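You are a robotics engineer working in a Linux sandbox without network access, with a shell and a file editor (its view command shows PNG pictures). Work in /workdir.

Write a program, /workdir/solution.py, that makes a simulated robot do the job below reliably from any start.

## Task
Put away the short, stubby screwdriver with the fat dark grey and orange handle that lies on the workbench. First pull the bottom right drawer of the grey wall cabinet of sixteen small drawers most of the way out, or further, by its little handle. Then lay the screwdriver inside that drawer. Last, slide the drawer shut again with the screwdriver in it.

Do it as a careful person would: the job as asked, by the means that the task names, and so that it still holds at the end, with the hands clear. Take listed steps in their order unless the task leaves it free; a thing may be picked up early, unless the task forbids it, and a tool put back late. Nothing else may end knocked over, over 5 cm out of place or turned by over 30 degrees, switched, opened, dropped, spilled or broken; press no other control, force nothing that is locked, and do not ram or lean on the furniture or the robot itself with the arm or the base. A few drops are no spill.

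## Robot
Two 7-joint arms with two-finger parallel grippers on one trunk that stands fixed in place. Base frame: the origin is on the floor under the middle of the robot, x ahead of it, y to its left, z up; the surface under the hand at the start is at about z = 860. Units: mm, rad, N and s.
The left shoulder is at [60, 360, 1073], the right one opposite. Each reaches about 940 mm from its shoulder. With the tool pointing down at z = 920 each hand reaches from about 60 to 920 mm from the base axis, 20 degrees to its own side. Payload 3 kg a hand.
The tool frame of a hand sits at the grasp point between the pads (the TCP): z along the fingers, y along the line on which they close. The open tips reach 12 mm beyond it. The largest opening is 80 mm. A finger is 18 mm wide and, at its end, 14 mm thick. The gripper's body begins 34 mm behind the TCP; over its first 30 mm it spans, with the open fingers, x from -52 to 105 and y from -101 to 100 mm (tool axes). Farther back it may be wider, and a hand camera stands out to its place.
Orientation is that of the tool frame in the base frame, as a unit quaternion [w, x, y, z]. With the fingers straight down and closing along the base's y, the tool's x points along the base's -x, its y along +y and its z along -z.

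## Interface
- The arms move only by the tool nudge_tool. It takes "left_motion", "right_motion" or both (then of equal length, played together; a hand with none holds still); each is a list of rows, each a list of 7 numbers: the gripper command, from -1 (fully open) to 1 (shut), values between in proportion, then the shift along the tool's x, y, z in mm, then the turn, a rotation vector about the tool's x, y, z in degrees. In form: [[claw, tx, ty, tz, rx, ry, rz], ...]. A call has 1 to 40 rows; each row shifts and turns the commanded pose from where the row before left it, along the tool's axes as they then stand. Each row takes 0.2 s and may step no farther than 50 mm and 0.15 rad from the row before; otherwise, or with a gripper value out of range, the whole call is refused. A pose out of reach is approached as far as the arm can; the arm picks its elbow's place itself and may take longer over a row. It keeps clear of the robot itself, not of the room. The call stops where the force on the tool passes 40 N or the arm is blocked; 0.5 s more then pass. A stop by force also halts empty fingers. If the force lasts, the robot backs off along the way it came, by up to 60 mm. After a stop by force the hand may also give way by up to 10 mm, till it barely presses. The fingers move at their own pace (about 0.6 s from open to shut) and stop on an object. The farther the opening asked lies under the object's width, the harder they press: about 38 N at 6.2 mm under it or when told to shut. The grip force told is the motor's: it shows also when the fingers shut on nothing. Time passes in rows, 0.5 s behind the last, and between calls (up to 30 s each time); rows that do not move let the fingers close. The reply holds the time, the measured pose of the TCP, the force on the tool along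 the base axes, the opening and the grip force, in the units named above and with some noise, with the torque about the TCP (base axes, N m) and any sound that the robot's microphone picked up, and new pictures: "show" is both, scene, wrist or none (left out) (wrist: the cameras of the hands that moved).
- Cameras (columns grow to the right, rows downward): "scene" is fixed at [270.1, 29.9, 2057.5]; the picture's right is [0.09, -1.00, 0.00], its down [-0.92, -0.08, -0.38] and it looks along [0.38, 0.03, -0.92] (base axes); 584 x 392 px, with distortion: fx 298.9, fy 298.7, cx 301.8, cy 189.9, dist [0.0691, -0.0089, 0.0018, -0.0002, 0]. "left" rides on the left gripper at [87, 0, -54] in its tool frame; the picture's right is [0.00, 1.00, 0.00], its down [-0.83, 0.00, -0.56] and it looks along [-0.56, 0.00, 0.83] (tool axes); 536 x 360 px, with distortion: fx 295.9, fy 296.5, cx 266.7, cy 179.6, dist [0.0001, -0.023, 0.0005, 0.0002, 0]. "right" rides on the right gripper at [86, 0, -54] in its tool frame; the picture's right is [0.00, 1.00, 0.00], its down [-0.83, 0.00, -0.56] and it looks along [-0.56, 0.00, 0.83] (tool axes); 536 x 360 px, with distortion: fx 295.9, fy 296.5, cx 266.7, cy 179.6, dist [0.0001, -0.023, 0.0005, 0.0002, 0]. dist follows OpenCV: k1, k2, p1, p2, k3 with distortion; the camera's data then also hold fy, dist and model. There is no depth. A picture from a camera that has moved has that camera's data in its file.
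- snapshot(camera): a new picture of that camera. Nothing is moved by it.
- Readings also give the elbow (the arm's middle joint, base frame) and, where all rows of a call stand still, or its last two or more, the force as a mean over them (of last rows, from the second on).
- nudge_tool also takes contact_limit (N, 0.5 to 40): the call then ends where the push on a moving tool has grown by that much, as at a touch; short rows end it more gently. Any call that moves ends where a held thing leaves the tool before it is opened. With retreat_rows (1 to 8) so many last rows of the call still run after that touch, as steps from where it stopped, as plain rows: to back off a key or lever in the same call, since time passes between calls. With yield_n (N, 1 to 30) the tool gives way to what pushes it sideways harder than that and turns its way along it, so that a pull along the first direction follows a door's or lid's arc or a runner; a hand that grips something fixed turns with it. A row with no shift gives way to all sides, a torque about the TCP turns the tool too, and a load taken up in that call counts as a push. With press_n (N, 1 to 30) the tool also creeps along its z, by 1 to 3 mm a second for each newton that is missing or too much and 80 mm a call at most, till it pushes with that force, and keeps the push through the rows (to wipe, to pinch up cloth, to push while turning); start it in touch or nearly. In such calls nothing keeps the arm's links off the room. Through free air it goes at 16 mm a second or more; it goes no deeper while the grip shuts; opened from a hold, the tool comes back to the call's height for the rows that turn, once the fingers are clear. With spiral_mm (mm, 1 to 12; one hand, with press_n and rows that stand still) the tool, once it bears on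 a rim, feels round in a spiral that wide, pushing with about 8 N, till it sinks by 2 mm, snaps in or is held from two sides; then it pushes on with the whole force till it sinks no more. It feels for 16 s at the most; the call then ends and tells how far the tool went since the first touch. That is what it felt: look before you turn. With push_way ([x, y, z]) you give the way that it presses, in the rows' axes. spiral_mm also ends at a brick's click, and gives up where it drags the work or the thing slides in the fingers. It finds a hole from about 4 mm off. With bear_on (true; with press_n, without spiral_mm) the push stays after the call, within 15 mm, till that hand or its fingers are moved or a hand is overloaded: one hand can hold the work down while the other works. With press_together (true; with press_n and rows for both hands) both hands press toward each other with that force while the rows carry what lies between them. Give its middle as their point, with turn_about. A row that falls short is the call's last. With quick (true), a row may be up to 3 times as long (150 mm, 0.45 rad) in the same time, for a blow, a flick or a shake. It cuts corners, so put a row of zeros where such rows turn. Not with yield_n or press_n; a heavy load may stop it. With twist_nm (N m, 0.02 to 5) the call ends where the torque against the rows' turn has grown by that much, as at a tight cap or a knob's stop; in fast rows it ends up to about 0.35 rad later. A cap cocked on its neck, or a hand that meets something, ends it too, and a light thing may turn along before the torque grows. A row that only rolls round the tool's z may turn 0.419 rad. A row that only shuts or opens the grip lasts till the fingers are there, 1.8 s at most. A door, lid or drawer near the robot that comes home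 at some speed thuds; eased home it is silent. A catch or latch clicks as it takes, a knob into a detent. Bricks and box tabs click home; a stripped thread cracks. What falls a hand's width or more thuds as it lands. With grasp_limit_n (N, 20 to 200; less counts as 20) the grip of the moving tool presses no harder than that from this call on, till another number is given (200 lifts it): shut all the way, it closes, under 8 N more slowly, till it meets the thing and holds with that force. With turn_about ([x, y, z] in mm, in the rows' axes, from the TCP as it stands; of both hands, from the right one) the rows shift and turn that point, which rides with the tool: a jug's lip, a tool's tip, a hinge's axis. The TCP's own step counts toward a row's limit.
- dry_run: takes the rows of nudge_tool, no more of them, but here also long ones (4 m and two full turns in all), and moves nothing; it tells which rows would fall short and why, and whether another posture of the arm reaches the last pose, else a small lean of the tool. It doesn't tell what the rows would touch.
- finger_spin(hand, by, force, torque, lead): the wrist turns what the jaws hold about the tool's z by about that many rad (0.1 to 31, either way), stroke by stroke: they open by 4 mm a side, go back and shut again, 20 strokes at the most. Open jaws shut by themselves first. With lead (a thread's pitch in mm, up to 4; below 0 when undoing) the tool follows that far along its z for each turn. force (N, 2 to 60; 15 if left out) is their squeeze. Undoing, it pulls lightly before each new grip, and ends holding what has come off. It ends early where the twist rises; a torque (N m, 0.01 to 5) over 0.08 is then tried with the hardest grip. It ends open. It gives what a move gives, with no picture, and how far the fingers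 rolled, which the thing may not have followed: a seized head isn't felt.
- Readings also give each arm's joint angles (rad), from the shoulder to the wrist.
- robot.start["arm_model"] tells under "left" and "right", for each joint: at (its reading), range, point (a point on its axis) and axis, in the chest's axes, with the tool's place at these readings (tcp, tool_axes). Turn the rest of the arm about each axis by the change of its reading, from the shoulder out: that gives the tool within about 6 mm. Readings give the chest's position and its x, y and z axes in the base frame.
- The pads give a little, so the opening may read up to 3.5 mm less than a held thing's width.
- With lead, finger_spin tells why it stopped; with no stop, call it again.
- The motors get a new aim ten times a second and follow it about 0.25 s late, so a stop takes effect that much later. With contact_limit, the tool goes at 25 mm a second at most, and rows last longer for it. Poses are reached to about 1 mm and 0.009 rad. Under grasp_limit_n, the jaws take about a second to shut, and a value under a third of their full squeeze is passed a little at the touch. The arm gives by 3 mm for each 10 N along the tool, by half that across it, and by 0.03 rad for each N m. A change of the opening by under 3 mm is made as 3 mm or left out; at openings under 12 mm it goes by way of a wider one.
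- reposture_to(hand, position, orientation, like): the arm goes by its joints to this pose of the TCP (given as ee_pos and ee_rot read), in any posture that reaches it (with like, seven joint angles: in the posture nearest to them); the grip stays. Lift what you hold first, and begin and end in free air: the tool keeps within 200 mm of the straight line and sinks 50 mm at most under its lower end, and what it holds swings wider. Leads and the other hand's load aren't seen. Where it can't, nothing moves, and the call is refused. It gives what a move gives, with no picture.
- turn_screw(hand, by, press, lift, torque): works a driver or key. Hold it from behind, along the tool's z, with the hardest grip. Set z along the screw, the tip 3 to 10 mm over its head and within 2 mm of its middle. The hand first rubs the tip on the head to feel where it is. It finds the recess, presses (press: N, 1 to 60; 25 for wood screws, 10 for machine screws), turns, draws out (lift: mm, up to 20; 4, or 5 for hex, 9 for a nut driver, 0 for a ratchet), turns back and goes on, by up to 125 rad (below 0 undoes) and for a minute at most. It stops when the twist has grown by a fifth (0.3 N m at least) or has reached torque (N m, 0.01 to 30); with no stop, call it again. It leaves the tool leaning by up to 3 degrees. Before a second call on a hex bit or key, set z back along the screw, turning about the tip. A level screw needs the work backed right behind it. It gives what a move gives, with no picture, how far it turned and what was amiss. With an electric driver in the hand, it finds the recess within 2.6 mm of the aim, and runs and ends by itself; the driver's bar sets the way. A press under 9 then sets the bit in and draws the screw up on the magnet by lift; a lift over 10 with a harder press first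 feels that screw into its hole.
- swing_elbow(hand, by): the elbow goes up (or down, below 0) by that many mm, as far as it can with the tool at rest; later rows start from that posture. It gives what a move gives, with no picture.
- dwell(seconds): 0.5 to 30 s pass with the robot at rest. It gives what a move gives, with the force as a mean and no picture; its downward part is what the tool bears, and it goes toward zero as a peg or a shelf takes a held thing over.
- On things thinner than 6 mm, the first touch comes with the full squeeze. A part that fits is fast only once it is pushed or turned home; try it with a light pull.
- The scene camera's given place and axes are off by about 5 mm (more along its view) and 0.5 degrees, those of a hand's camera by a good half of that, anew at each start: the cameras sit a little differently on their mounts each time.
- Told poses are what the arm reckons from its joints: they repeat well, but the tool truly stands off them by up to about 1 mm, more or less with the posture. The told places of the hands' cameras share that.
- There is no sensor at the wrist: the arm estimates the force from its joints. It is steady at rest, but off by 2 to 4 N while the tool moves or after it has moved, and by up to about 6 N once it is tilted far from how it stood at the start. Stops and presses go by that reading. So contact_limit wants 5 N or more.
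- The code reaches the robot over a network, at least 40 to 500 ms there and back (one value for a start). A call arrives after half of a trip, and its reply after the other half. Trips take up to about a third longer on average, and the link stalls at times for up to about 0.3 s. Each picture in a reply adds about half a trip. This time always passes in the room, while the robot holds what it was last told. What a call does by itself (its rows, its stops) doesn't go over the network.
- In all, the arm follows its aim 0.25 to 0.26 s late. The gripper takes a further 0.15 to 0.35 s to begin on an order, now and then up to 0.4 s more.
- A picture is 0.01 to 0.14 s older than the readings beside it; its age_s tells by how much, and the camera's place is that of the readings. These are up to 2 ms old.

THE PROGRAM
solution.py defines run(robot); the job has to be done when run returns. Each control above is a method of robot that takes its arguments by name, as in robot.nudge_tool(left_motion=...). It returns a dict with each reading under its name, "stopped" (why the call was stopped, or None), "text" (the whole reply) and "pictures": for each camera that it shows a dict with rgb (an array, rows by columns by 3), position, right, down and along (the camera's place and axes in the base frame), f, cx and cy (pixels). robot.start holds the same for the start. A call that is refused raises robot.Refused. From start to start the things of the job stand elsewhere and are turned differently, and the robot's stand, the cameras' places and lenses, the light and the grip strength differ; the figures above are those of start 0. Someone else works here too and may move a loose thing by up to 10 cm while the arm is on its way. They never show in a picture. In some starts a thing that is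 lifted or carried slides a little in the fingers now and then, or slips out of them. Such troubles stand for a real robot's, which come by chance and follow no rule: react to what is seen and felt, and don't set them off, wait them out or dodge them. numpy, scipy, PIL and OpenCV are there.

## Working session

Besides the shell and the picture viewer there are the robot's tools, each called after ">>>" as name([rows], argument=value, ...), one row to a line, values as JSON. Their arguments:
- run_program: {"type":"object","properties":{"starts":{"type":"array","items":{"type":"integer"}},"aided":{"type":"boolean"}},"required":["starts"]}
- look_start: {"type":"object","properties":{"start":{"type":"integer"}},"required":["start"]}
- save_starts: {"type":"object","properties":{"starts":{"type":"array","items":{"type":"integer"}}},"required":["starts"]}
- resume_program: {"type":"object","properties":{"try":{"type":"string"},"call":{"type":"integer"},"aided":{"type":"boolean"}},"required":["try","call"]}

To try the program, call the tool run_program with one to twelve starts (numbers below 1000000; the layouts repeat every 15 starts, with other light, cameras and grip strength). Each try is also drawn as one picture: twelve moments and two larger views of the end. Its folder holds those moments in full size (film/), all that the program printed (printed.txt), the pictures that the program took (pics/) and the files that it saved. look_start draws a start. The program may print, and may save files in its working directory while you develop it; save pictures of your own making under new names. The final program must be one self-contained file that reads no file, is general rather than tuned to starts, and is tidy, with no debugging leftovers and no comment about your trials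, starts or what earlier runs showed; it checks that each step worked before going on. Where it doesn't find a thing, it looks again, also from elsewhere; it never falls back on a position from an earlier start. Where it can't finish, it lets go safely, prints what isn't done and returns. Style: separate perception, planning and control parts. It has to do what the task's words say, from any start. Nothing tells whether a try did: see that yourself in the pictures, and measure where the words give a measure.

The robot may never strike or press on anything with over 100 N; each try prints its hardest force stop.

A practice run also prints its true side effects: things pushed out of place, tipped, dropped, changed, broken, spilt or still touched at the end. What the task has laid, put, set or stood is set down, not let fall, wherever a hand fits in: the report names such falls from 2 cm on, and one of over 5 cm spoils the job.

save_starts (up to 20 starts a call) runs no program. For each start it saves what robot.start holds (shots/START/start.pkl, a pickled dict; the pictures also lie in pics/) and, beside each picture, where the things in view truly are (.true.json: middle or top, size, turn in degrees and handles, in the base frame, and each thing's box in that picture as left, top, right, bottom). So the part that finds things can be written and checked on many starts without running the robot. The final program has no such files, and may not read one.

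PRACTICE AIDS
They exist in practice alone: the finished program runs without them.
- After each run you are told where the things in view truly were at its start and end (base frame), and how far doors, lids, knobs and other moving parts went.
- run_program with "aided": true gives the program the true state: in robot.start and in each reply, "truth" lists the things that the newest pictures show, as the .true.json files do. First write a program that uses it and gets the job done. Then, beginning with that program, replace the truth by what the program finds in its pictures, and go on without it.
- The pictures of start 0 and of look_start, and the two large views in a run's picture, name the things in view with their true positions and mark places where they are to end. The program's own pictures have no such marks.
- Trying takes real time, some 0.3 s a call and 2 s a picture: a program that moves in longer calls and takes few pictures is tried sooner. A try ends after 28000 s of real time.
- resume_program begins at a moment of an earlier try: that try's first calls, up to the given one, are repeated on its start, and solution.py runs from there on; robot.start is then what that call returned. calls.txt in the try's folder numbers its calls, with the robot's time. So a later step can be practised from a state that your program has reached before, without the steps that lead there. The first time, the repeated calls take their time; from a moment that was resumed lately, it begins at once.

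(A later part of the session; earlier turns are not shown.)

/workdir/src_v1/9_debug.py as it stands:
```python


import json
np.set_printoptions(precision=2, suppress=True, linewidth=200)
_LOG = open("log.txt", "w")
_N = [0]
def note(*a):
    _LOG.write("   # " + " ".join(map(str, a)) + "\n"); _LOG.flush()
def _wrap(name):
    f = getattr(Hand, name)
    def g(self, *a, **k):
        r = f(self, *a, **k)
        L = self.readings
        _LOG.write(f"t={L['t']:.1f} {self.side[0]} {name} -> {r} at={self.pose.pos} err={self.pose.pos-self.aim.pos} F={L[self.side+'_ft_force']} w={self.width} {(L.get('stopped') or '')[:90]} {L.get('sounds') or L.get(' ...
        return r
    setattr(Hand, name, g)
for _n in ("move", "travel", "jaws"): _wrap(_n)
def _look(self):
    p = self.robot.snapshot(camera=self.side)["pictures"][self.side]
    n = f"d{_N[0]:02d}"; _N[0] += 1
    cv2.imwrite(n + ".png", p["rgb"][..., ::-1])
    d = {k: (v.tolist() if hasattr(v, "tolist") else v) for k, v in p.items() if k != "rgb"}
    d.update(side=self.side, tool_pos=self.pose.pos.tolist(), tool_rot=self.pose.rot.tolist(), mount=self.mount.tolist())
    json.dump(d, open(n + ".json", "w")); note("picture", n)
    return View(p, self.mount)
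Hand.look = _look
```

>>> run_program(starts=[12,4,11,13,5,14], aided=true)

```text
start 12: the program ran to its end; ended at 297 s after 140 calls; force stops 0; side effects: none; picture: runs/015_start12/film.png
truly, at the start (base frame, mm): bottom right small parts cabinet drawer middle [964.0, -5.0, 1199.0], slid to 0.0 (shut 0.0, open 125.0); stubby screwdriver middle [337.0, 149.0, 872.0], turned 26.0 degrees; bottom right small parts cabinet drawer inside top [966.0, -5.0, 1182.0], turned -90.0 degrees
truly, at the end (base frame, mm): bottom right small parts cabinet drawer middle [964.0, -5.0, 1199.0], slid to -0.0 (shut 0.0, open 125.0); stubby screwdriver middle [962.0, -6.0, 1193.0], turned 1.0 degrees; big screwdriver middle [255.0, 542.0, 896.0], turned -172.0 degrees; oak chisel middle [288.0, 616.0, 901.0], turned 21.0 degrees; long chisel middle [298.0, 542.0, 887.0], turned 180.0 degrees
truly, parts that move: bottom right small parts cabinet drawer slides from 0 (shut) to 125 (open) mm: 0 at the start, 0 to 124.8 on the way, -0 at the end; right screw turns from -1080 (shut) to 0 (open) degrees: 0 at the start, 0 to 0 on the way, 0 at the end; left screw turns from -1080 (shut) to 0 (open) degrees: -1080 at the start, -1080 to -1080 on the way, -1080 at the end; second right small parts cabinet drawer slides from 0 (shut) to 125 (open) mm: 0 at the start, 0 to 0 on the way, 0 at the end; top right small parts cabinet drawer slides from 0 (shut) to 125 (open) mm: 0 at the start, 0 to 0 on the way, 0 at the end; third right small parts cabinet drawer slides from 0 (shut) to 125 (open) mm: 0 at the start, 0 to 0 on the way, 0 at the end; second third small parts cabinet drawer slides from 0 (shut) to 125 (open) mm: 0 at the start, 0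 to 0 on the way, 0 at the end; top third small parts cabinet drawer slides from 0 (shut) to 125 (open) mm: 0 at the start, 0 to 0 on the way, 0 at the end
Done: the screwdriver is in the shut drawer.

start 4: the program crashed; ended at 75 s after 31 calls; force stops 0; side effects: none; picture: runs/015_start4/film.png
truly, at the start (base frame, mm): bottom right small parts cabinet drawer middle [914.0, 94.0, 1199.0], slid to 0.0 (shut 0.0, open 125.0); stubby screwdriver middle [362.0, 342.0, 872.0], turned 25.0 degrees; bottom right small parts cabinet drawer inside top [916.0, 94.0, 1182.0], turned -90.0 degrees
truly, at the end (base frame, mm): bottom right small parts cabinet drawer middle [789.0, 94.0, 1199.0], slid to 124.8 (shut 0.0, open 125.0); stubby screwdriver middle [362.0, 342.0, 872.0], turned 25.0 degrees; bottom right small parts cabinet drawer inside top [791.0, 94.0, 1182.0], turned -90.0 degrees
truly, parts that move: bottom right small parts cabinet drawer slides from 0 (shut) to 125 (open) mm: 0 at the start, 0 to 124.8 on the way, 124.8 at the end; second third small parts cabinet drawer slides from 0 (shut) to 125 (open) mm: 0 at the start, 0 to 0 on the way, 0 at the end; third third small parts cabinet drawer slides from 0 (shut) to 125 (open) mm: 0 at the start, 0 to 0 on the way, 0 at the end; top third small parts cabinet drawer slides from 0 (shut) to 125 (open) mm: 0 at the start, 0 to 0 on the way, 0 at the end; second second small parts cabinet drawer slides from 0 (shut) to 125 (open) mm: 0 at the start, 0 to 0 on the way, 0 at the end; third second small parts cabinet drawer slides from 0 (shut) to 125 (open) mm: 0 at the start, 0 to 0 on the way, 0 at the end; second right small parts cabinet drawer slides from 0 (shut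) to 125 (open) mm: 0 at the start, 0 to 0 on the way, 0 at the end; third right small parts cabinet drawer slides from 0 (shut) to 125 (open) mm: 0 at the start, 0 to 0 on the way, 0 at the end
Traceback (most recent call last):
  File "solution.py", line 1463, in run
    _real_run(robot)
    ~~~~~~~~~^^^^^^^
  File "solution.py", line 1391, in run
    stow(robot, drawer)
    ~~~~^^^^^^^^^^^^^^^
  File "solution.py", line 1458, in patched
    pick_up(hand, s, grasp)
    ~~~~~~~^^^^^^^^^^^^^^^^
  File "solution.py", line 1250, in pick_up
    hand.go(grasp.pose(screwdriver, LOW_HOVER), NEAR_SPEED)
            ^^^^^^^^^^
AttributeError: 'NoneType' object has no attribute 'pose'

start 11: the program ran to its end; ended at 293 s after 154 calls; force stops 0; side effects: none; picture: runs/015_start11/film.png
truly, at the start (base frame, mm): bottom right small parts cabinet drawer middle [964.0, 44.0, 1199.0], slid to 0.0 (shut 0.0, open 125.0); stubby screwdriver middle [370.0, 133.0, 872.0], turned 20.0 degrees; bottom right small parts cabinet drawer inside top [966.0, 44.0, 1182.0], turned -90.0 degrees
truly, at the end (base frame, mm): bottom right small parts cabinet drawer middle [839.0, 44.0, 1199.0], slid to 124.8 (shut 0.0, open 125.0); stubby screwdriver middle [503.0, 152.0, 877.0], turned 73.0 degrees; bottom right small parts cabinet drawer inside top [841.0, 44.0, 1182.0], turned -90.0 degrees; big screwdriver middle [255.0, 592.0, 896.0], turned -172.0 degrees
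truly, parts that move: bottom right small parts cabinet drawer slides from 0 (shut) to 125 (open) mm: 0 at the start, 0 to 124.8 on the way, 124.8 at the end; right screw turns from -1080 (shut) to 0 (open) degrees: 0 at the start, 0 to 0 on the way, 0 at the end; second third small parts cabinet drawer slides from 0 (shut) to 125 (open) mm: 0 at the start, 0 to 0 on the way, 0 at the end; top third small parts cabinet drawer slides from 0 (shut) to 125 (open) mm: 0 at the start, 0 to 0 on the way, 0 at the end; second second small parts cabinet drawer slides from 0 (shut) to 125 (open) mm: 0 at the start, 0 to 0 on the way, 0 at the end; third third small parts cabinet drawer slides from 0 (shut) to 125 (open) mm: 0 at the start, 0 to 0 on the way, 0 at the end; top second small parts cabinet drawer slides from 0 (shut) to 125 (open) mm: 0 at the start, 0 to 0 on the way, 0 at the end; third second small parts cabinet drawer slides from 0 (shut) to 125 (open) mm: 0 at the start, 0 to 0 on the way, 0 at the end
Stopped: the screwdriver could not be found, taken or laid in. Not done: lay the screwdriver in it; slide the drawer shut.

start 13: the program ran to its end; ended at 153 s after 69 calls; force stops 0; side effects: none; picture: runs/015_start13/film.png
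truly, at the start (base frame, mm): bottom right small parts cabinet drawer middle [964.0, -56.0, 1199.0], slid to 0.0 (shut 0.0, open 125.0); stubby screwdriver middle [349.0, 60.0, 872.0], turned 43.0 degrees; bottom right small parts cabinet drawer inside top [965.0, -56.0, 1182.0], turned -90.0 degrees
truly, at the end (base frame, mm): bottom right small parts cabinet drawer middle [964.0, -56.0, 1199.0], slid to -0.0 (shut 0.0, open 125.0); bottom right small parts cabinet drawer inside top [965.0, -56.0, 1182.0], turned -90.0 degrees; big screwdriver middle [255.0, 492.0, 896.0], turned -172.0 degrees; oak chisel middle [288.0, 566.0, 901.0], turned 21.0 degrees; orange pliers middle [312.0, 594.0, 899.0], turned -155.0 degrees; orange pliers handle middle [294.0, 594.0, 898.0], turned to 0.0 degrees (shut 0.0, open 28.0); maroon screwdriver middle [276.0, 512.0, 889.0], turned -172.0 degrees; rusty bolster middle [312.0, 626.0, 906.0], turned 178.0 degrees; ash tool handle middle [165.0, 583.0, 890.0], turned -81.0 degrees; split chisel handle middle [215.0, 521.0, 884.0], turned 6.0 degrees; long chisel middle [298.0, 492.0, 887.0], turned 180.0 degrees; striped screwdriver middle [157.0, 707.0, 930.0], turned 175.0 degrees
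truly, parts that move: bottom right small parts cabinet drawer slides from 0 (shut) to 125 (open) mm: 0 at the start, 0 to 124.8 on the way, -0 at the end; right screw turns from -1080 (shut) to 0 (open) degrees: 0 at the start, 0 to 0 on the way, 0 at the end; left screw turns from -1080 (shut) to 0 (open) degrees: -1080 at the start, -1080 to -1080 on the way, -1080 at the end; second right small parts cabinet drawer slides from 0 (shut) to 125 (open) mm: 0 at the start, 0 to 0 on the way, 0 at the end; top right small parts cabinet drawer slides from 0 (shut) to 125 (open) mm: 0 at the start, 0 to 0 on the way, 0 at the end; third right small parts cabinet drawer slides from 0 (shut) to 125 (open) mm: 0 at the start, 0 to 0 on the way, 0 at the end; second third small parts cabinet drawer slides from 0 (shut) to 125 (open) mm: 0 at the start, 0 to 0 on the way, 0 at the end; top third small parts cabinet drawer slides from 0 (shut) to 125 (open) mm: 0 at the start, 0 to 0 on the way, 0 at the end
Done: the screwdriver is in the shut drawer.

start 5: the program ran to its end; ended at 174 s after 92 calls; force stops 0; side effects: none; picture: runs/015_start5/film.png
truly, at the start (base frame, mm): bottom right small parts cabinet drawer middle [964.0, 45.0, 1199.0], slid to 0.0 (shut 0.0, open 125.0); stubby screwdriver middle [310.0, -60.0, 872.0], turned 0.0 degrees; bottom right small parts cabinet drawer inside top [966.0, 45.0, 1182.0], turned -90.0 degrees
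truly, at the end (base frame, mm): bottom right small parts cabinet drawer middle [964.0, 45.0, 1199.0], slid to -0.0 (shut 0.0, open 125.0); stubby screwdriver middle [960.0, 49.0, 1193.0], turned -2.0 degrees; bottom right small parts cabinet drawer inside top [966.0, 45.0, 1182.0], turned -90.0 degrees; big screwdriver middle [255.0, 592.0, 896.0], turned -172.0 degrees
truly, parts that move: bottom right small parts cabinet drawer slides from 0 (shut) to 125 (open) mm: 0 at the start, 0 to 124.8 on the way, -0 at the end; right screw turns from -1080 (shut) to 0 (open) degrees: 0 at the start, 0 to 0 on the way, 0 at the end; second third small parts cabinet drawer slides from 0 (shut) to 125 (open) mm: 0 at the start, 0 to 0 on the way, 0 at the end; top third small parts cabinet drawer slides from 0 (shut) to 125 (open) mm: 0 at the start, 0 to 0 on the way, 0 at the end; second second small parts cabinet drawer slides from 0 (shut) to 125 (open) mm: 0 at the start, 0 to 0 on the way, 0 at the end; top second small parts cabinet drawer slides from 0 (shut) to 125 (open) mm: 0 at the start, 0 to 0 on the way, 0 at the end; third third small parts cabinet drawer slides from 0 (shut) to 125 (open) mm: 0 at the start, 0 to 0 on the way, 0 at the end; third second small parts cabinet drawer slides from 0 (shut) to 125 (open) mm: 0 at the start, 0 to 0 on the way, 0 at the end
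Done: the screwdriver is in the shut drawer.

start 14: the program ran to its end; ended at 200 s after 98 calls; force stops 0; side effects: none; picture: runs/015_start14/film.png
truly, at the start (base frame, mm): bottom right small parts cabinet drawer middle [964.0, -56.0, 1199.0], slid to 0.0 (shut 0.0, open 125.0); stubby screwdriver middle [352.0, -31.0, 872.0], turned -89.0 degrees; bottom right small parts cabinet drawer inside top [965.0, -56.0, 1182.0], turned -90.0 degrees
truly, at the end (base frame, mm): bottom right small parts cabinet drawer middle [964.0, -56.0, 1199.0], slid to -0.0 (shut 0.0, open 125.0); stubby screwdriver middle [957.0, -55.0, 1193.0], turned -1.0 degrees; big screwdriver middle [255.0, 492.0, 896.0], turned -172.0 degrees; oak chisel middle [288.0, 566.0, 901.0], turned 21.0 degrees; orange pliers middle [312.0, 594.0, 899.0], turned -155.0 degrees; orange pliers handle middle [294.0, 594.0, 898.0], turned to 0.0 degrees (shut 0.0, open 28.0); rusty bolster middle [312.0, 626.0, 906.0], turned 178.0 degrees; ash tool handle middle [165.0, 583.0, 890.0], turned -81.0 degrees; split chisel handle middle [215.0, 521.0, 884.0], turned 6.0 degrees; long chisel middle [298.0, 492.0, 887.0], turned 180.0 degrees
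truly, parts that move: bottom right small parts cabinet drawer slides from 0 (shut) to 125 (open) mm: 0 at the start, 0 to 124.8 on the way, -0 at the end; right screw turns from -1080 (shut) to 0 (open) degrees: 0 at the start, 0 to 0 on the way, 0 at the end; left screw turns from -1080 (shut) to 0 (open) degrees: -1080 at the start, -1080 to -1080 on the way, -1080 at the end; second right small parts cabinet drawer slides from 0 (shut) to 125 (open) mm: 0 at the start, 0 to 0 on the way, 0 at the end; top right small parts cabinet drawer slides from 0 (shut) to 125 (open) mm: 0 at the start, 0 to 0 on the way, 0 at the end; third right small parts cabinet drawer slides from 0 (shut) to 125 (open) mm: 0 at the start, 0 to 0 on the way, 0 at the end; second third small parts cabinet drawer slides from 0 (shut) to 125 (open) mm: 0 at the start, 0 to 0 on the way, 0 at the end; top third small parts cabinet drawer slides from 0 (shut) to 125 (open) mm: 0 at the start, 0 to 0 on the way, 0 at the end
Done: the screwdriver is in the shut drawer.
```

```bash
cd /workdir && ./ev.sh runs/015_* | sed 's/ h([^)]*)//g' | cut -c1-800; grep "# relay" runs/015_start12/log.txt | cut -c1-150;  grep -A6 "DROPPED" runs/015_start11/log.txt | grep picture; grep -B1 "# sight" runs/015_start11/log.txt | grep -o "d[0-9][0-9]" | tr '\n' ' '
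```

```text
11: pu124.80 se(343,125,20,0.93) si(343,125,20,0.91) si(343,124,21,0.87) dn-0.7 NO DROPPED [373.8 136.3 993.4] se(494,125,68,0.74) si(493,125,71,0.86) si(493,125,70,0.85) dn31.4 se(497,125,74,0.75) si(492,126,72,0.74) si(494,125,72,0.83) dn31.5 se(495,125,69,0.76) si(493,126,71,0.50) si(494,125,73,0.86) dn31.4 se(496,125,70,0.77) si(492,125,71,0.76) si(494,125,72,0.82) dn31.4 se(497,127,72,0.80) si(493,126,72,0.73) si(493,124,72,0.80) dn31.5 se(497,126,74,0.80) NO SIGHT se(668,340,-137,0.35) NO SIGHT se(497,126,71,0.79) NO SIGHT
12: pu124.40 se(310,137,26,0.90) si(316,138,26,0.92) si(316,138,26,0.91) dn-0.5 NO MOVED SCREWDRIVER(BULB=([344.04, 366.96, 874.94]), AXIS se(339,363,32,0.84) RELAY RIGHT NONE NONE 10 RELAY LEFT NONE NONE 10 se(339,363,31,0.83) RELAY RIGHT NONE NONE 10 si(343,367,24,0.73) si(343,366,27,0.81) RELAY LEFT GRASP(TILT=-4.0, MIRRORED=FALSE) (([349.78, 269 dn-0.3 si(329,272,0,0.91) si(328,272,-2,0.92) dn-1.8 d(36,-1) d(36,-2) d(36,-2) low0.9 or0.35 sh-0.10 or0.33
13: pu124.50 se(326,40,42,0.91) si(326,40,43,0.90) si(326,39,44,0.90) dn-1.0 d(30,-0) d(30,-1) NO DROPPED [ 817.6  -55.7 1289.7] LOST d() or0.38 sh0.30 or0.31
14: pu124.70 se(351,-1,-87,0.96) si(350,-5,-88,0.91) si(350,-4,-87,0.86) dn-0.2 NO MOVED SCREWDRIVER(BULB=([ 285.94, -177.22,  875.08]), A se(282,-176,0,0.92) si(281,-176,0,0.94) si(282,-176,-1,0.93) dn-1.1 d(30,-0) d(30,-0) d(30,-1) low-0.2 or0.31 sh-0.00 or0.31
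4: pu124.90 se(335,329,25,0.88)
5: pu124.70 se(279,-60,-1,0.92) si(280,-59,0,0.91) si(280,-59,1,0.93) dn-0.6 NO DROPPED [ 313.   -58.7 1124.4] LOST d() or0.01 se(279,-60,0,0.71) si(280,-59,2,0.83) si(281,-59,2,0.93) dn-0.7 d(30,-0) d(30,-1) d(30,-1) low0.9 or0.34 sh0.40 or0.34
   # relay right None None 10
   # relay left None None 10
   # relay right None None 10
   # relay left Grasp(tilt=-4.0, mirrored=False) (array([349.78, 269.93, 860.  ]), array([[-1.  ,  0.  , -0.07],
   # picture d10
d07 d08 d11 d12 d14 d15 d17 d18 d20 d21 d23 d24 
```

```bash
cd /workdir; cat mk.sh; wc -l src/*; cat src/0_head.py src/1a_view.py
```

```text
#!/bin/bash
cd /workdir
cat src/0_head.py src/1a_view.py src/1b_cab.py src/1c_sd.py src/2_plan.py src/3_control.py src/4_job.py src/9_debug.py $@ > solution.py
python3 -c "import ast;ast.parse(open('solution.py').read())" && wc -l solution.py
  147 src/0_head.py
    2 src/1_perc_stub.py
   68 src/1a_view.py
  144 src/1b_cab.py
  246 src/1c_sd.py
  268 src/2_plan.py
  147 src/3_control.py
  380 src/4_job.py
   39 src/8_fault.py
   26 src/9_debug.py
   90 src/collect.py
   14 src/collect2.py
 1571 total
"""Put the stubby screwdriver away in the bottom right drawer of the wall cabinet.

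Parts: geometry, perception, planning, control, and the job that ties them together.
Lengths are in mm, forces in N and places in the base frame, unless said otherwise.
"""
from dataclasses import dataclass
from itertools import islice

import cv2
import numpy as np
from scipy.optimize import least_squares
from scipy.spatial.transform import Rotation

# The cabinet. Its frame sits in the middle of the shut drawer's front: x inward, y left, z up.
GRID = 4
PITCH_Y, PITCH_Z = 96.7, 72.9
SHELF_ZS = (-35.0, 38.1, 111.0, 183.9, 258.8)
DIVIDER_YS = (48.6, 145.3, 242.0)
SIDE_YS = (-49.3, 339.9)
DIVIDER_SETBACK = 1.0
BAR_WIDTH, BAR_FLANK = 4.0, 3.5
DRAWER_LENGTH, DRAWER_WALL = 147.0, 2.5
DRAWER_RIM, DRAWER_FLOOR = 30.7, -26.0
DRAWER_TRAVEL = 125.0
TAB_Z, TAB_DEPTH = 5.8, 19.0

# The screwdriver: (distance from the butt, radius) along its three convex parts.
BULB = ((0.0, 8.0), (1.5, 11.0), (4.0, 13.2), (9.0, 14.5), (17.0, 15.0), (24.0, 14.6),
        (29.0, 13.3), (33.0, 11.2), (36.0, 9.9))
NECK = ((36.0, 9.9), (42.0, 10.1), (48.0, 10.9), (54.0, 11.5), (57.0, 10.6), (59.0, 8.0))
SHAFT = ((59.0, 2.7), (75.0, 2.8), (92.0, 2.8))
BULB_AT, BULB_RADIUS = 17.0, 15.0
HANDLE_MIDDLE, NECK_AT = 30.0, 49.0
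LYING_SLOPE = np.radians(6.0)
# Its orange markings: a cap on the butt, and three round patches that are joined to it.
CAP_LENGTH = 6.0
PATCH_AT, PATCH_HALF_LENGTH, PATCH_HALF_ANGLE, PATCH_PERIOD = 18.5, 8.0, 38.0, 120.0

# The bench and the gripper (tool axes).
BENCH_Z = 860.0
TIP_REACH, FINGER_HALF = 12.0, 9.0
PALM_BACK, PALM_HALF = 34.0, 16.5
HAND_RADIUS = 130.0
CAMERA_AT = np.array([86.5, 0.0, -54.0])
CAMERA_LEAN = 34.0
FULL_OPENING = 80.0
MOUNT_SPREAD = np.array([2.0, 2.0, 3.0, 0.005, 0.005, 0.005])
BAR_TRUST = 0.4

UP = np.array([0.0, 0.0, 1.0])
SIDES = {"left": 1.0, "right": -1.0}


class Failure(Exception):
    """A step of the job that could not be done."""


# ======================================================================================
# Geometry
# ======================================================================================

def vec(x, y, z):
    return np.array([x, y, z], float)


def unit(v):
    return v / np.linalg.norm(v, axis=-1, keepdims=True)


def turn(rotation_vector):
    return cv2.Rodrigues(np.asarray(rotation_vector, float))[0]


def turn_between(a, b):
    """The rotation vector, in the axes of a, that takes the axes a to the axes b."""
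    return Rotation.from_matrix(a.T @ b).as_rotvec()


def tool_axes(tilt, heading=0.0):
    """Fingers down and camera behind, tilted forward, then swung to a heading (degrees)."""
    down = np.diag([-1.0, 1.0, -1.0])
    return Rotation.from_euler("ZY", [heading, -tilt], degrees=True).as_matrix() @ down


@dataclass
class Pose:
    pos: np.ndarray
    rot: np.ndarray

    def at(self, x, y, z):
        return self.pos + self.rot @ vec(x, y, z)

    def local(self, point):
        return (point - self.pos) @ self.rot

    def shifted(self, shift):
        return Pose(self.pos + shift, self.rot)

    def toward(self, other, share):
        return Pose(self.pos + share * (other.pos - self.pos),
                    self.rot @ turn(share * turn_between(self.rot, other.rot)))

    def gap(self, other):
        """The distance and the angle to another pose."""
        return (np.linalg.norm(other.pos - self.pos),
                np.linalg.norm(turn_between(self.rot, other.rot)))


@dataclass
class Screwdriver:
    bulb: np.ndarray    # the point of the axis where the handle is fattest
    axis: np.ndarray    # from the butt toward the tip
    score: float = 1.0

    def at(self, from_butt):
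        return self.bulb + (from_butt - BULB_AT) * self.axis

    @property
    def heading(self):
        return np.degrees(np.arctan2(self.axis[1], self.axis[0]))

    def off(self, other):
        """How far the handle lies from that of another."""
        return max(np.linalg.norm(self.at(s) - other.at(s)) for s in (0.0, NECK_AT))

    def extent(self, direction):
        """How far the screwdriver reaches along a unit direction, from the origin."""
        along = self.axis @ direction
        across = np.sqrt(max(0.0, 1.0 - along ** 2))
        return max(self.at(s) @ direction + r * across for s, r in BULB + NECK + SHAFT)


def lying_at(bulb, heading):
    return Screwdriver(bulb, turn(UP * np.radians(heading)) @ vec(np.cos(LYING_SLOPE), 0.0, -np.sin(LYING_SLOPE)))


def held_at(pose, held):
    """The screwdriver that is held (given in tool axes) with the tool at a pose."""
    return Screwdriver(pose.at(*held.bulb), pose.rot @ held.axis)


def pinched(pose, screwdriver):
    """The screwdriver in tool axes, once the fingers have shut on it and so centred it."""
    flat = vec(1.0, 0.0, 1.0)
    return Screwdriver(pose.local(screwdriver.bulb) * flat, unit(screwdriver.axis @ pose.rot * flat))


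# ======================================================================================
# Perception
# ======================================================================================

class View:
    """A picture with its camera's model.

    The mount is a correction of the camera's told place (mm) and axes (rad), in its own axes.
    The views of one camera share that array, so they all gain from its calibration.
    """

    def __init__(self, picture, mount=None):
        self.rgb = np.asarray(picture["rgb"], np.float32)
        axes = np.column_stack([picture["right"], picture["down"], picture["along"]])
        self.told = Pose(np.array(picture["position"], float), Rotation.from_matrix(axes).as_matrix())
        self.focal = np.array([picture["f"], picture.get("fy", picture["f"])], float)
        self.centre = np.array([picture["cx"], picture["cy"]], float)
        self.dist = np.array(picture.get("dist", np.zeros(5)), float)
        self.mount = np.zeros(6) if mount is None else mount
        self.light = np.log(self.rgb.mean(axis=2) + 12.0)
        red, green, blue = cv2.split(np.log(cv2.GaussianBlur(self.rgb, (0, 0), 0.6) + 8.0))
        redness, yellowness = (tint - np.median(tint) for tint in (red - green, green - blue))
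        self.blue = cv2.GaussianBlur(np.clip(-yellowness, -0.04, 0.3), (0, 0), 1.0)
        self.tints = np.dstack([redness, yellowness])
        self.orange = 1.5 * yellowness - np.abs(redness - 0.5 * np.maximum(yellowness, 0.0))

    def camera(self, mount=None):
        mount = self.mount if mount is None else mount
        return Pose(self.told.at(*mount[:3]), self.told.rot @ turn(mount[3:]))

    def project(self, points):
        """The pixels of points; far outside the picture for points that the lens doesn't see."""
        local = self.camera().local(points)
        x, y = np.moveaxis(local[..., :2] / np.maximum(local[..., 2:], 1.0), -1, 0)
        r2 = x * x + y * y
        k1, k2, p1, p2, k3 = self.dist
        radial = 1.0 + r2 * (k1 + r2 * (k2 + r2 * k3))
        bent = np.stack([x * radial + 2 * p1 * x * y + p2 * (r2 + 2 * x * x),
                         y * radial + 2 * p2 * x * y + p1 * (r2 + 2 * y * y)], axis=-1)
        return np.where((r2 < 2.0)[..., None], bent * self.focal + self.centre, -1000.0)

    def sights(self, pixels):
        """The directions of pixels, in the camera's axes."""
        bent = ((np.asarray(pixels, float) - self.centre) / self.focal).reshape(-1, 1, 2)
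        flat = cv2.undistortPoints(bent, np.eye(3), self.dist).reshape(-1, 2)
        return unit(np.column_stack([flat, np.ones(len(flat))]))

    def sample(self, image, points):
        """The values of an image of this view at points (rows by columns); NaN outside it."""
        pixels = self.project(points).astype(np.float32)
        return cv2.remap(image, pixels, None, cv2.INTER_LINEAR, borderMode=cv2.BORDER_CONSTANT,
                         borderValue=(np.nan,) * 4)


def on_plane(origin, directions, point, normal):
    """Where rays meet the plane through a point."""
    return origin + directions * (((point - origin) @ normal) / (directions @ normal))[..., None]


def rises(values, low, high):
    """Ratings that go from nearly 0 at a low value up to 1 at a high one."""
    return np.clip((values - low) / (high - low), 0.02, 1.0)


def robust(residuals):
    """Residuals whose squares grow only slowly for outliers."""
    return np.sign(residuals) * np.sqrt(np.log1p(residuals ** 2))
```

```bash
cd /workdir; cat src/1b_cab.py
```

```text
# --- The cabinet: the thin bars between its drawers are lighter than the gaps beside them. ---

def front_points(frame, y, z):
    y, z = np.broadcast_arrays(y, z)
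    return frame.pos + y[..., None] * frame.rot[:, 1] + z[..., None] * frame.rot[:, 2]


def moved(image, columns, rows):
    """An image that holds, at each place, what the given one holds so much farther on."""
    shift = np.float32([[1, 0, -columns], [0, 1, -rows]])
    return cv2.warpAffine(image, shift, image.shape[::-1])


def bar_evidence(light, step, length):
    """For each place in a flat picture: 1 on a bar that runs along its rows, below 0 off one."""
    seen = np.isfinite(light).astype(np.float32)
    size = (int(length / step) | 1, 1)
    level = cv2.blur(np.nan_to_num(light), size)
    ridge = level - np.maximum(moved(level, 0, -BAR_FLANK / step), moved(level, 0, BAR_FLANK / step))
    ridge = cv2.GaussianBlur(np.clip(ridge / 0.08, 0.0, 1.0), (1, 5), 1.0 / step)
    return (ridge - 0.25) / 0.75 * cv2.erode(seen, np.ones((int(10.0 / step), size[0])))


def grid_scores(light, step):
    """For each place in a flat picture (rows go up and columns left, by step mm): how well the
    grid of bars fits with the bottom right drawer there; 1 at most."""
    def total(image, ys, zs):
        line = sum(moved(image, y / step, 0) for y in ys)
        return sum(moved(line, 0, z / step) for z in zs)

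    cells = np.arange(GRID)
    shelves = total(bar_evidence(light, step, 70.0), PITCH_Y * cells, SHELF_ZS)
    uprights = total(bar_evidence(light.T, step, 50.0).T, DIVIDER_YS + SIDE_YS, PITCH_Z * cells)
    return (shelves + uprights) / (2 * GRID * (GRID + 1))


def find_cabinet(view, headings=(0.0,)):
    """The best fit of the grid of drawers on an upright plane in a view, and its score."""
    eye, step, nearest, fine = view.camera().pos, 1.5, 260.0, 0.6
    y, z = fine * np.arange(-599.5, 600), fine * np.arange(-399.5, 400)
    best, most = None, 0.0
    for heading in headings:
        axes = turn(UP * np.radians(heading))
        flat = view.sample(view.light, front_points(Pose(eye + nearest * axes[:, 0], axes), y, z[:, None]))
        for growth in 1.013 ** np.arange(74):
            scale = fine * growth / step
            scores = grid_scores(cv2.resize(flat, None, fx=scale, fy=scale), step)
            row, column = np.unravel_index(np.argmax(scores), scores.shape)
            if scores[row, column] > most:
                corner = growth * vec(nearest, y[0] - fine / 2, z[0] - fine / 2)
                place = corner + step * vec(0.0, column + 0.5, row + 0.5)
                best, most = Pose(eye + axes @ place, axes), scores[row, column]
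    return best, most


def align_cabinet(view, cabinet):
    """The cabinet shifted in its plane to where this view shows it."""
    margin, reach = 70, 18
    y = np.arange(-margin, (GRID - 1) * PITCH_Y + margin)
    z = np.arange(-margin, (GRID - 1) * PITCH_Z + margin)
    scores = grid_scores(view.sample(view.light, front_points(cabinet, y, z[:, None])), 1.0)
    window = slice(margin - reach, margin + reach + 1)
    near = cv2.GaussianBlur(scores, (0, 0), 1.5)[window, window]
    dz, dy = np.array(np.unravel_index(np.argmax(near), near.shape)) - reach
    return Pose(cabinet.at(0.0, dy, dz), cabinet.rot)


@dataclass
class Bars:
    """Short pieces of the cabinet's bars: where they belong, and where a view shows them."""
    view: View
    places: np.ndarray      # y and z in the cabinet's frame
    across: np.ndarray
    sights: np.ndarray
    weights: np.ndarray     # pixels to the mm, across the bar

    def misfits(self, cabinet, mount):
        """How many pixels each piece is off its place."""
        camera = self.view.camera(mount)
        fronts = cabinet.pos + DIVIDER_SETBACK * self.across[:, :1] * cabinet.rot[:, 0]
        seen = on_plane(camera.pos, self.sights @ camera.rot.T, fronts, cabinet.rot[:, 0])
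        return self.weights * np.sum((cabinet.local(seen)[:, 1:] - self.places) * self.across, axis=1)


def measure_bars(view, cabinet):
    """Find the middles of the bars close to where they are expected."""
    cells = range(GRID)
    shelves = [(k * PITCH_Y + y, z) for z in SHELF_ZS for k in cells for y in (-28.0, 0.0, 28.0)]
    dividers = [(y, k * PITCH_Z + z) for y in DIVIDER_YS for k in cells for z in (-14.0, 14.0)]
    places = np.array(shelves + dividers)
    across = np.array([(0.0, 1.0)] * len(shelves) + [(1.0, 0.0)] * len(dividers))

    step = 0.25
    offsets, along = np.arange(-9.0, 9.1, step), np.linspace(-12.0, 12.0, 25)
    spots = (places[:, None, None] + offsets[:, None, None] * across[:, None, None]
             + along[:, None] * across[:, None, None, ::-1])
    points = front_points(cabinet, spots[..., 0], spots[..., 1]).reshape(len(places), -1, 3)
    profiles = view.sample(view.light, points).reshape(spots.shape[:3]).mean(axis=2)
    seen = np.isfinite(profiles).all(axis=1)
    profiles = cv2.GaussianBlur(np.nan_to_num(profiles), (7, 1), 0)

    flank, half, reach = (int(round(mm / step)) for mm in (BAR_FLANK, BAR_WIDTH / 2, 4.0))
    index = len(offsets) // 2 + np.arange(-reach, reach + 1)
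    ridge = profiles[:, index] - np.maximum(profiles[:, index - flank], profiles[:, index + flank])
    slope = np.gradient(profiles, axis=1)
    flanks = np.where(ridge > 0.0, slope[:, index - half] - slope[:, index + half], 0.0)
    peak = np.argmax(flanks, axis=1)
    good = (seen & (peak > 0) & (peak < len(index) - 1)
            & (ridge[np.arange(len(peak)), peak] > 0.05))
    places, across, flanks, peak = places[good], across[good], flanks[good], peak[good]
    if not good.any():
        return Bars(view, places, across, np.zeros((0, 3)), np.zeros(0))

    before, top, after = (flanks[np.arange(len(peak)), peak + k] for k in (-1, 0, 1))
    offset = step * (peak - reach + 0.5 * (after - before) / (2 * top - before - after + 1e-9))
    found = places + offset[:, None] * across
    pixels = view.project(front_points(cabinet, *found.T))
    beside = view.project(front_points(cabinet, *(found + across).T))
    return Bars(view, places, across, view.sights(pixels), np.linalg.norm(beside - pixels, axis=1))


def fit_cabinet(views, cabinet):
    """Refine the cabinet's frame, and the mount of the camera that took the views.

    Gives the frame and the number of bar pieces in the last view that agree with it.
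    """
    def unpack(values):
        frame = Pose(cabinet.pos + values[:3], turn(UP * values[3] / 100.0) @ cabinet.rot)
        return frame, values[4:] * MOUNT_SPREAD

    def residuals(values):
        misfits = np.concatenate([bars.misfits(*unpack(values)) for bars in measured])
        return np.r_[BAR_TRUST * robust(misfits / tolerance), values[:4] / 50.0, values[4:]]

    mount = views[0].mount
    expected = [align_cabinet(view, cabinet) for view in views]
    for tolerance in (2.0, 0.7, 0.5):
        measured = [measure_bars(view, frame) for view, frame in zip(views, expected)]
        fit = least_squares(residuals, np.r_[np.zeros(4), mount / MOUNT_SPREAD], max_nfev=40)
        cabinet, mount[:] = unpack(fit.x)
        expected = [cabinet] * len(views)
    return cabinet, int(np.sum(np.abs(measured[-1].misfits(cabinet, mount)) < 1.2))
```

```bash
cd /workdir; cat src/1c_sd.py
```

```text
# --- The screwdriver: an orange butt on a handle that is darker than what lies around it. ---

SPOKES = np.linspace(0.0, 360.0, 28, endpoint=False)


def skin(screwdriver, profile):
    """Points on a part of the screwdriver, their distances from the butt and their normals."""
    stations, radii = np.array(profile).T
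    slopes = np.gradient(radii, stations)
    side = unit(np.cross(screwdriver.axis, UP + 1e-3))
    angles = np.radians(SPOKES)[:, None]
    spokes = np.cos(angles) * side + np.sin(angles) * np.cross(side, screwdriver.axis)
    points = screwdriver.at(stations[:, None, None]) + radii[:, None, None] * spokes
    normals = unit(spokes - slopes[:, None, None] * screwdriver.axis)
    return points.reshape(-1, 3), np.repeat(stations, len(spokes)), normals.reshape(-1, 3)


def facing_skin(view, screwdriver, length):
    """Close-set points on the handle, up to a distance from the butt, that face a camera;
    with their distances from the butt and their angles about the axis."""
    steps = np.arange(1.0, length, 1.5)
    profile = np.column_stack([steps, np.interp(steps, *np.array(BULB + NECK[1:]).T)])
    points, stations, normals = skin(screwdriver, profile)
    facing = np.sum(normals * unit(view.camera().pos - points), axis=1) > 0.35
    return points[facing], stations[facing], np.tile(SPOKES, len(steps))[facing]


def orange_share(view, points):
    """1 for the points that a view shows as orange, 0 for the others."""
    return np.clip((np.nan_to_num(view.sample(view.orange, points)) - 0.15) / 0.3, 0.0, 1.0)


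def displaced(points, pivot, moves):
    """The points after each move, which is a shift and a turn about the pivot."""
    turns = Rotation.from_rotvec(moves[:, 3:]).as_matrix().transpose(0, 2, 1)
    return (points - pivot) @ turns + (pivot + moves[:, :3])[:, None]


class Template:
    """The places at which a view has to show the handle's outline and its two colours."""

    def __init__(self, view, screwdriver, slack=1.2):
        self.view = view
        eye = view.camera().pos
        sight = unit(screwdriver.bulb - eye)
        side = unit(np.cross(sight, screwdriver.axis + 1e-3))
        screen = np.column_stack([side, np.cross(sight, side)])

        def flat(points):
            return np.float32(1000.0 * ((points - eye) @ screen) / ((points - eye) @ sight)[:, None])

        def outside(points, hull):
            outline = flat(hull)
            return np.array([cv2.pointPolygonTest(outline, tuple(map(float, p)), True) < -1.0
                             for p in flat(points)], bool)

        parts = [skin(screwdriver, profile) for profile in (BULB, NECK)]
        hulls = [points[cv2.convexHull(flat(points), returnPoints=False)[:, 0]] for points, _, _ in parts]
        rims, outward = [], []
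        for hull, other in zip(hulls, hulls[::-1]):
            loop = np.vstack([hull, hull[:1]])
            way = np.r_[0.0, np.cumsum(np.linalg.norm(np.diff(loop @ screen, axis=0), axis=1))]
            rim = np.column_stack([np.interp(np.arange(0.0, way[-1], 2.5), way, c) for c in loop.T])
            normals = unit(np.cross(np.roll(rim, -1, axis=0) - np.roll(rim, 1, axis=0), rim - eye))
            normals *= np.sign(np.sum(normals * (rim - rim.mean(axis=0))))
            free = outside(rim + 1.5 * normals, other)
            rims.append(rim[free])
            outward.append(normals[free])
        rim, outward = np.vstack(rims), np.vstack(outward)
        margin = max(slack, 1.5 * np.linalg.norm(screwdriver.bulb - eye) / view.focal[0])

        points, stations, normals = (np.concatenate(column) for column in zip(*parts))
        facing = np.sum(normals * unit(eye - points), axis=1) > 0.45
        neck = points[facing & (stations > 32.0) & (stations < 58.0)]
        if sight @ screwdriver.axis > 0.0:
            neck = neck[outside(neck, hulls[0])]
        groups = [rim - margin * outward, rim + margin * outward, rim + (margin + 6.0) * outward,
                  points[facing & (stations < 25.0)], neck]
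        self.points = np.vstack(groups)
        self.splits = np.cumsum([len(group) for group in groups])[:-1]

    def scores(self, pivot, moves):
        """How well the view agrees with the template after each move; 1 at most."""
        points = displaced(self.points, pivot, moves)
        view = self.view
        values = view.sample(np.dstack([view.light, view.orange, view.blue]), points)
        inner, outer, around, butt, neck = np.split(values, self.splits, axis=1)

        def share(values, low, high):
            """The mean of the values that rank between two shares, in each row."""
            ranked = np.sort(np.nan_to_num(values), axis=1)
            count = ranked.shape[1]
            return ranked[:, int(low * count):max(int(high * count), 1)].sum(axis=1) / max(
                int(high * count) - int(low * count), 1)

        edges = np.tanh(np.nan_to_num(inner - outer) / (-0.35, 0.35, 0.07))
        outline = edges.max(axis=2).mean(axis=1)
        orange = share(butt[..., 1], 0.6, 1.0)
        return (np.maximum(outline, 0.0)
                * rises(orange - np.maximum(share(around[..., 1], 0.4, 0.9), 0.0), 0.1, 0.6)
                * rises(-share(neck[..., 1], 0.2, 0.8), -0.4, -0.1))


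def markings(stations, angles):
    """1 where the handle is orange and 0 where it is grey; a row for each roll about its axis."""
    rolls = np.arange(0.0, PATCH_PERIOD, 10.0)[:, None]
    aside = ((angles - rolls) % PATCH_PERIOD - PATCH_PERIOD / 2) / PATCH_HALF_ANGLE
    patch = 3.5 - 3.0 * np.hypot((stations - PATCH_AT) / PATCH_HALF_LENGTH, aside)
    bridge = 0.6 * ((stations < PATCH_AT) & (np.abs(aside) < 0.6))
    cap = 0.5 + (CAP_LENGTH - stations) / 3.0
    return np.clip(np.maximum(np.maximum(patch, bridge), cap), 0.0, 1.0)


def likeness(view, screwdriver):
    """How well a view shows the handle's markings and hues close to a place; 1 at most."""
    def standard(rows):
        rows = rows - rows.mean(axis=1, keepdims=True)
        return rows / (np.linalg.norm(rows, axis=1, keepdims=True) + 1e-3)

    points, stations, angles = facing_skin(view, screwdriver, NECK_AT)
    bulb = stations < BULB[-1][0] - 3.0
    moves = np.random.default_rng(0).standard_normal((150, 6)) * (1.5, 1.5, 0, 0, 0, 0.06)
    points = displaced(points, screwdriver.at(HANDLE_MIDDLE), moves)
    seen, expected = orange_share(view, points), markings(stations, angles)
    matches = standard(seen[:, bulb]) @ standard(expected[:, bulb]).T
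    move, roll = np.unravel_index(np.argmax(matches), matches.shape)
    orange, grey = expected[roll] > 0.9, (expected[roll] < 0.1) & (seen[move] < 0.5)
    if not (orange.any() and grey.any()):
        return 0.0
    tints = np.nan_to_num(view.sample(view.tints, points[move][None]))[0]
    redness, yellowness = np.median(tints[orange], axis=0)
    grey_redness, grey_yellowness = np.median(tints[grey], axis=0)
    return float(rises(matches.max(), 0.5, 0.85)
                 * rises(redness / max(yellowness, 0.01), 0.1, 0.35)
                 * rises(-grey_yellowness, -0.1, 0.02)
                 * rises(-abs(grey_redness + 0.03), -0.25, -0.08))


def refine(guess, pivot, freedoms, rate, tries, spreads):
    """Move a guess of the screwdriver to where it is rated best, by ever smaller random steps.

    Each row of freedoms is a shift and a turn about the pivot by which the guess may well be
    off. rate(guess, pivot, moves) gives a score for each such move.
    """
    random = np.random.default_rng(0)
    for spread in spreads:
        moves = spread * random.standard_normal((tries, len(freedoms))) @ freedoms
        moves[0] = 0.0
        scores = rate(guess, pivot, moves)
        shift, rotation = np.split(moves[np.argmax(scores)], 2)
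        rot = turn(rotation)
        guess = Screwdriver(pivot + shift + rot @ (guess.bulb - pivot), rot @ guess.axis,
                            float(scores.max()))
    return guess


def fit_lying(view, guess, rough=False):
    """Refine the place and the heading of a lying screwdriver."""
    def rate(screwdriver, pivot, moves):
        return Template(view, screwdriver, 3.5 if rough else 1.2).scores(pivot, moves)

    effort = (60, (1.0,)) if rough else (400, (1.0, 0.8, 0.5, 0.25, 0.1))
    return refine(guess, guess.at(HANDLE_MIDDLE), np.diag([3.5, 3.5, 0, 0, 0, 0.14]), rate, *effort)


def orange_spots(view, height, count):
    """The places at a height where the view shows small orange things, the clearest first."""
    step = 2.0
    x, y = np.arange(0.0, 1100.0, step), np.arange(-900.0, 900.0, step)
    points = np.stack(np.broadcast_arrays(x[:, None], y, height), axis=-1)
    flat = np.maximum(np.nan_to_num(view.sample(view.orange, points)), 0.0)
    spots = cv2.GaussianBlur(flat, (0, 0), 5.0 / step) - cv2.GaussianBlur(flat, (0, 0), 16.0 / step)
    peaks = (spots == cv2.dilate(spots, np.ones((13, 13)))) & (spots > 0.1)
    return points[peaks][np.argsort(-spots[peaks])[:count]]


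def find_screwdrivers(view, surface=BENCH_Z, count=24):
    """Things in a view that might be the screwdriver lying on a surface, the likeliest first."""
    found = []
    for spot in orange_spots(view, surface + BULB_RADIUS + 8.0, count):
        guesses = []
        for heading in np.arange(0.0, 360.0, 24.0):
            guess = lying_at(spot + turn(UP * np.radians(heading)) @ vec(4.0, 0.0, -8.0), heading)
            guesses.append(fit_lying(view, guess, rough=True))
        found += sorted(guesses, key=lambda guess: -guess.score)[:2]
    found.sort(key=lambda guess: -guess.score)
    found = [fit_lying(view, guess) for guess in found[:10]]
    for guess in found:
        guess.score *= likeness(view, guess)
    return sorted(found, key=lambda guess: -guess.score)


class Pattern:
    """The orange markings of the held screwdriver as first seen, by which a slide is followed."""

    def __init__(self, view, tool, held):
        screwdriver = held_at(tool, held)
        template = Template(view, screwdriver)
        inner, outer = np.split(template.points, template.splits)[:2]
        points = np.vstack([facing_skin(view, screwdriver, BULB[-1][0])[0], inner, outer])
        self.points = self._frame(held).local(tool.local(points))
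        self.orange = orange_share(view, points[None])[0]

    @staticmethod
    def _frame(held):
        side = unit(np.cross(UP, held.axis))
        return Pose(held.bulb, np.column_stack([held.axis, side, np.cross(held.axis, side)]))

    def follow(self, view, tool, held):
        """Where the screwdriver, last known as held, now sits; both in tool axes."""
        def rate(guess, pivot, moves):
            frame = self._frame(guess)
            points = displaced(frame.pos + self.points @ frame.rot.T, pivot, moves)
            orange = orange_share(view, tool.pos + points @ tool.rot.T)
            return np.minimum(orange, self.orange).sum(axis=1) / (
                np.maximum(orange, self.orange).sum(axis=1) + 1.0)

        pinch = held.bulb - (held.bulb @ held.axis) * held.axis
        freedoms = np.diag([3.0, 0.5, 2.0, 0.0, 0.1, 0.02])
        near = refine(held, pinch, freedoms, rate, 200, (0.5, 0.25, 0.1))
        far = refine(held, pinch, freedoms, rate, 400, (3.0, 2.0, 1.0, 1.0, 0.5, 0.5, 0.25, 0.1))
        return far if far.score > near.score + 0.05 else near


def orange_in_drawer(view, drawer):
    """How clearly an orange patch shows through the walls of the drawer, near its floor."""
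    y, z = np.arange(-70.0, 70.0), np.arange(-60.0, 40.0)
    inside = (np.abs(y) < 30.0) & (np.abs(z - DRAWER_FLOOR - BULB_RADIUS) < 8.0)[:, None]
    clearest = 0.0
    for depth in (15.0, 40.0, 70.0):
        flat = view.sample(view.orange, front_points(Pose(drawer.at(depth, 0, 0), drawer.rot), y, z[:, None]))
        flat = cv2.GaussianBlur(np.nan_to_num(flat), (0, 0), 4.0)
        ring = [moved(flat, 22.0 * np.cos(a), 22.0 * np.sin(a)) for a in np.arange(8) * np.pi / 4]
        clearest = max(clearest, (flat - np.sort(ring, axis=0)[-3])[inside].max())
    return clearest


def is_bare(view, place):
    """Whether a view shows nothing but the plain bench around a place."""
    x, y = np.arange(-20.0, 50.0, 2.0), np.arange(-70.0, 70.0, 2.0)
    points = place + np.stack(np.broadcast_arrays(x[:, None], y, 0.0), axis=-1)
    tint = cv2.blur(view.sample(view.orange, points), (7, 7))
    return bool(np.all(np.abs(tint) < 0.25))
```

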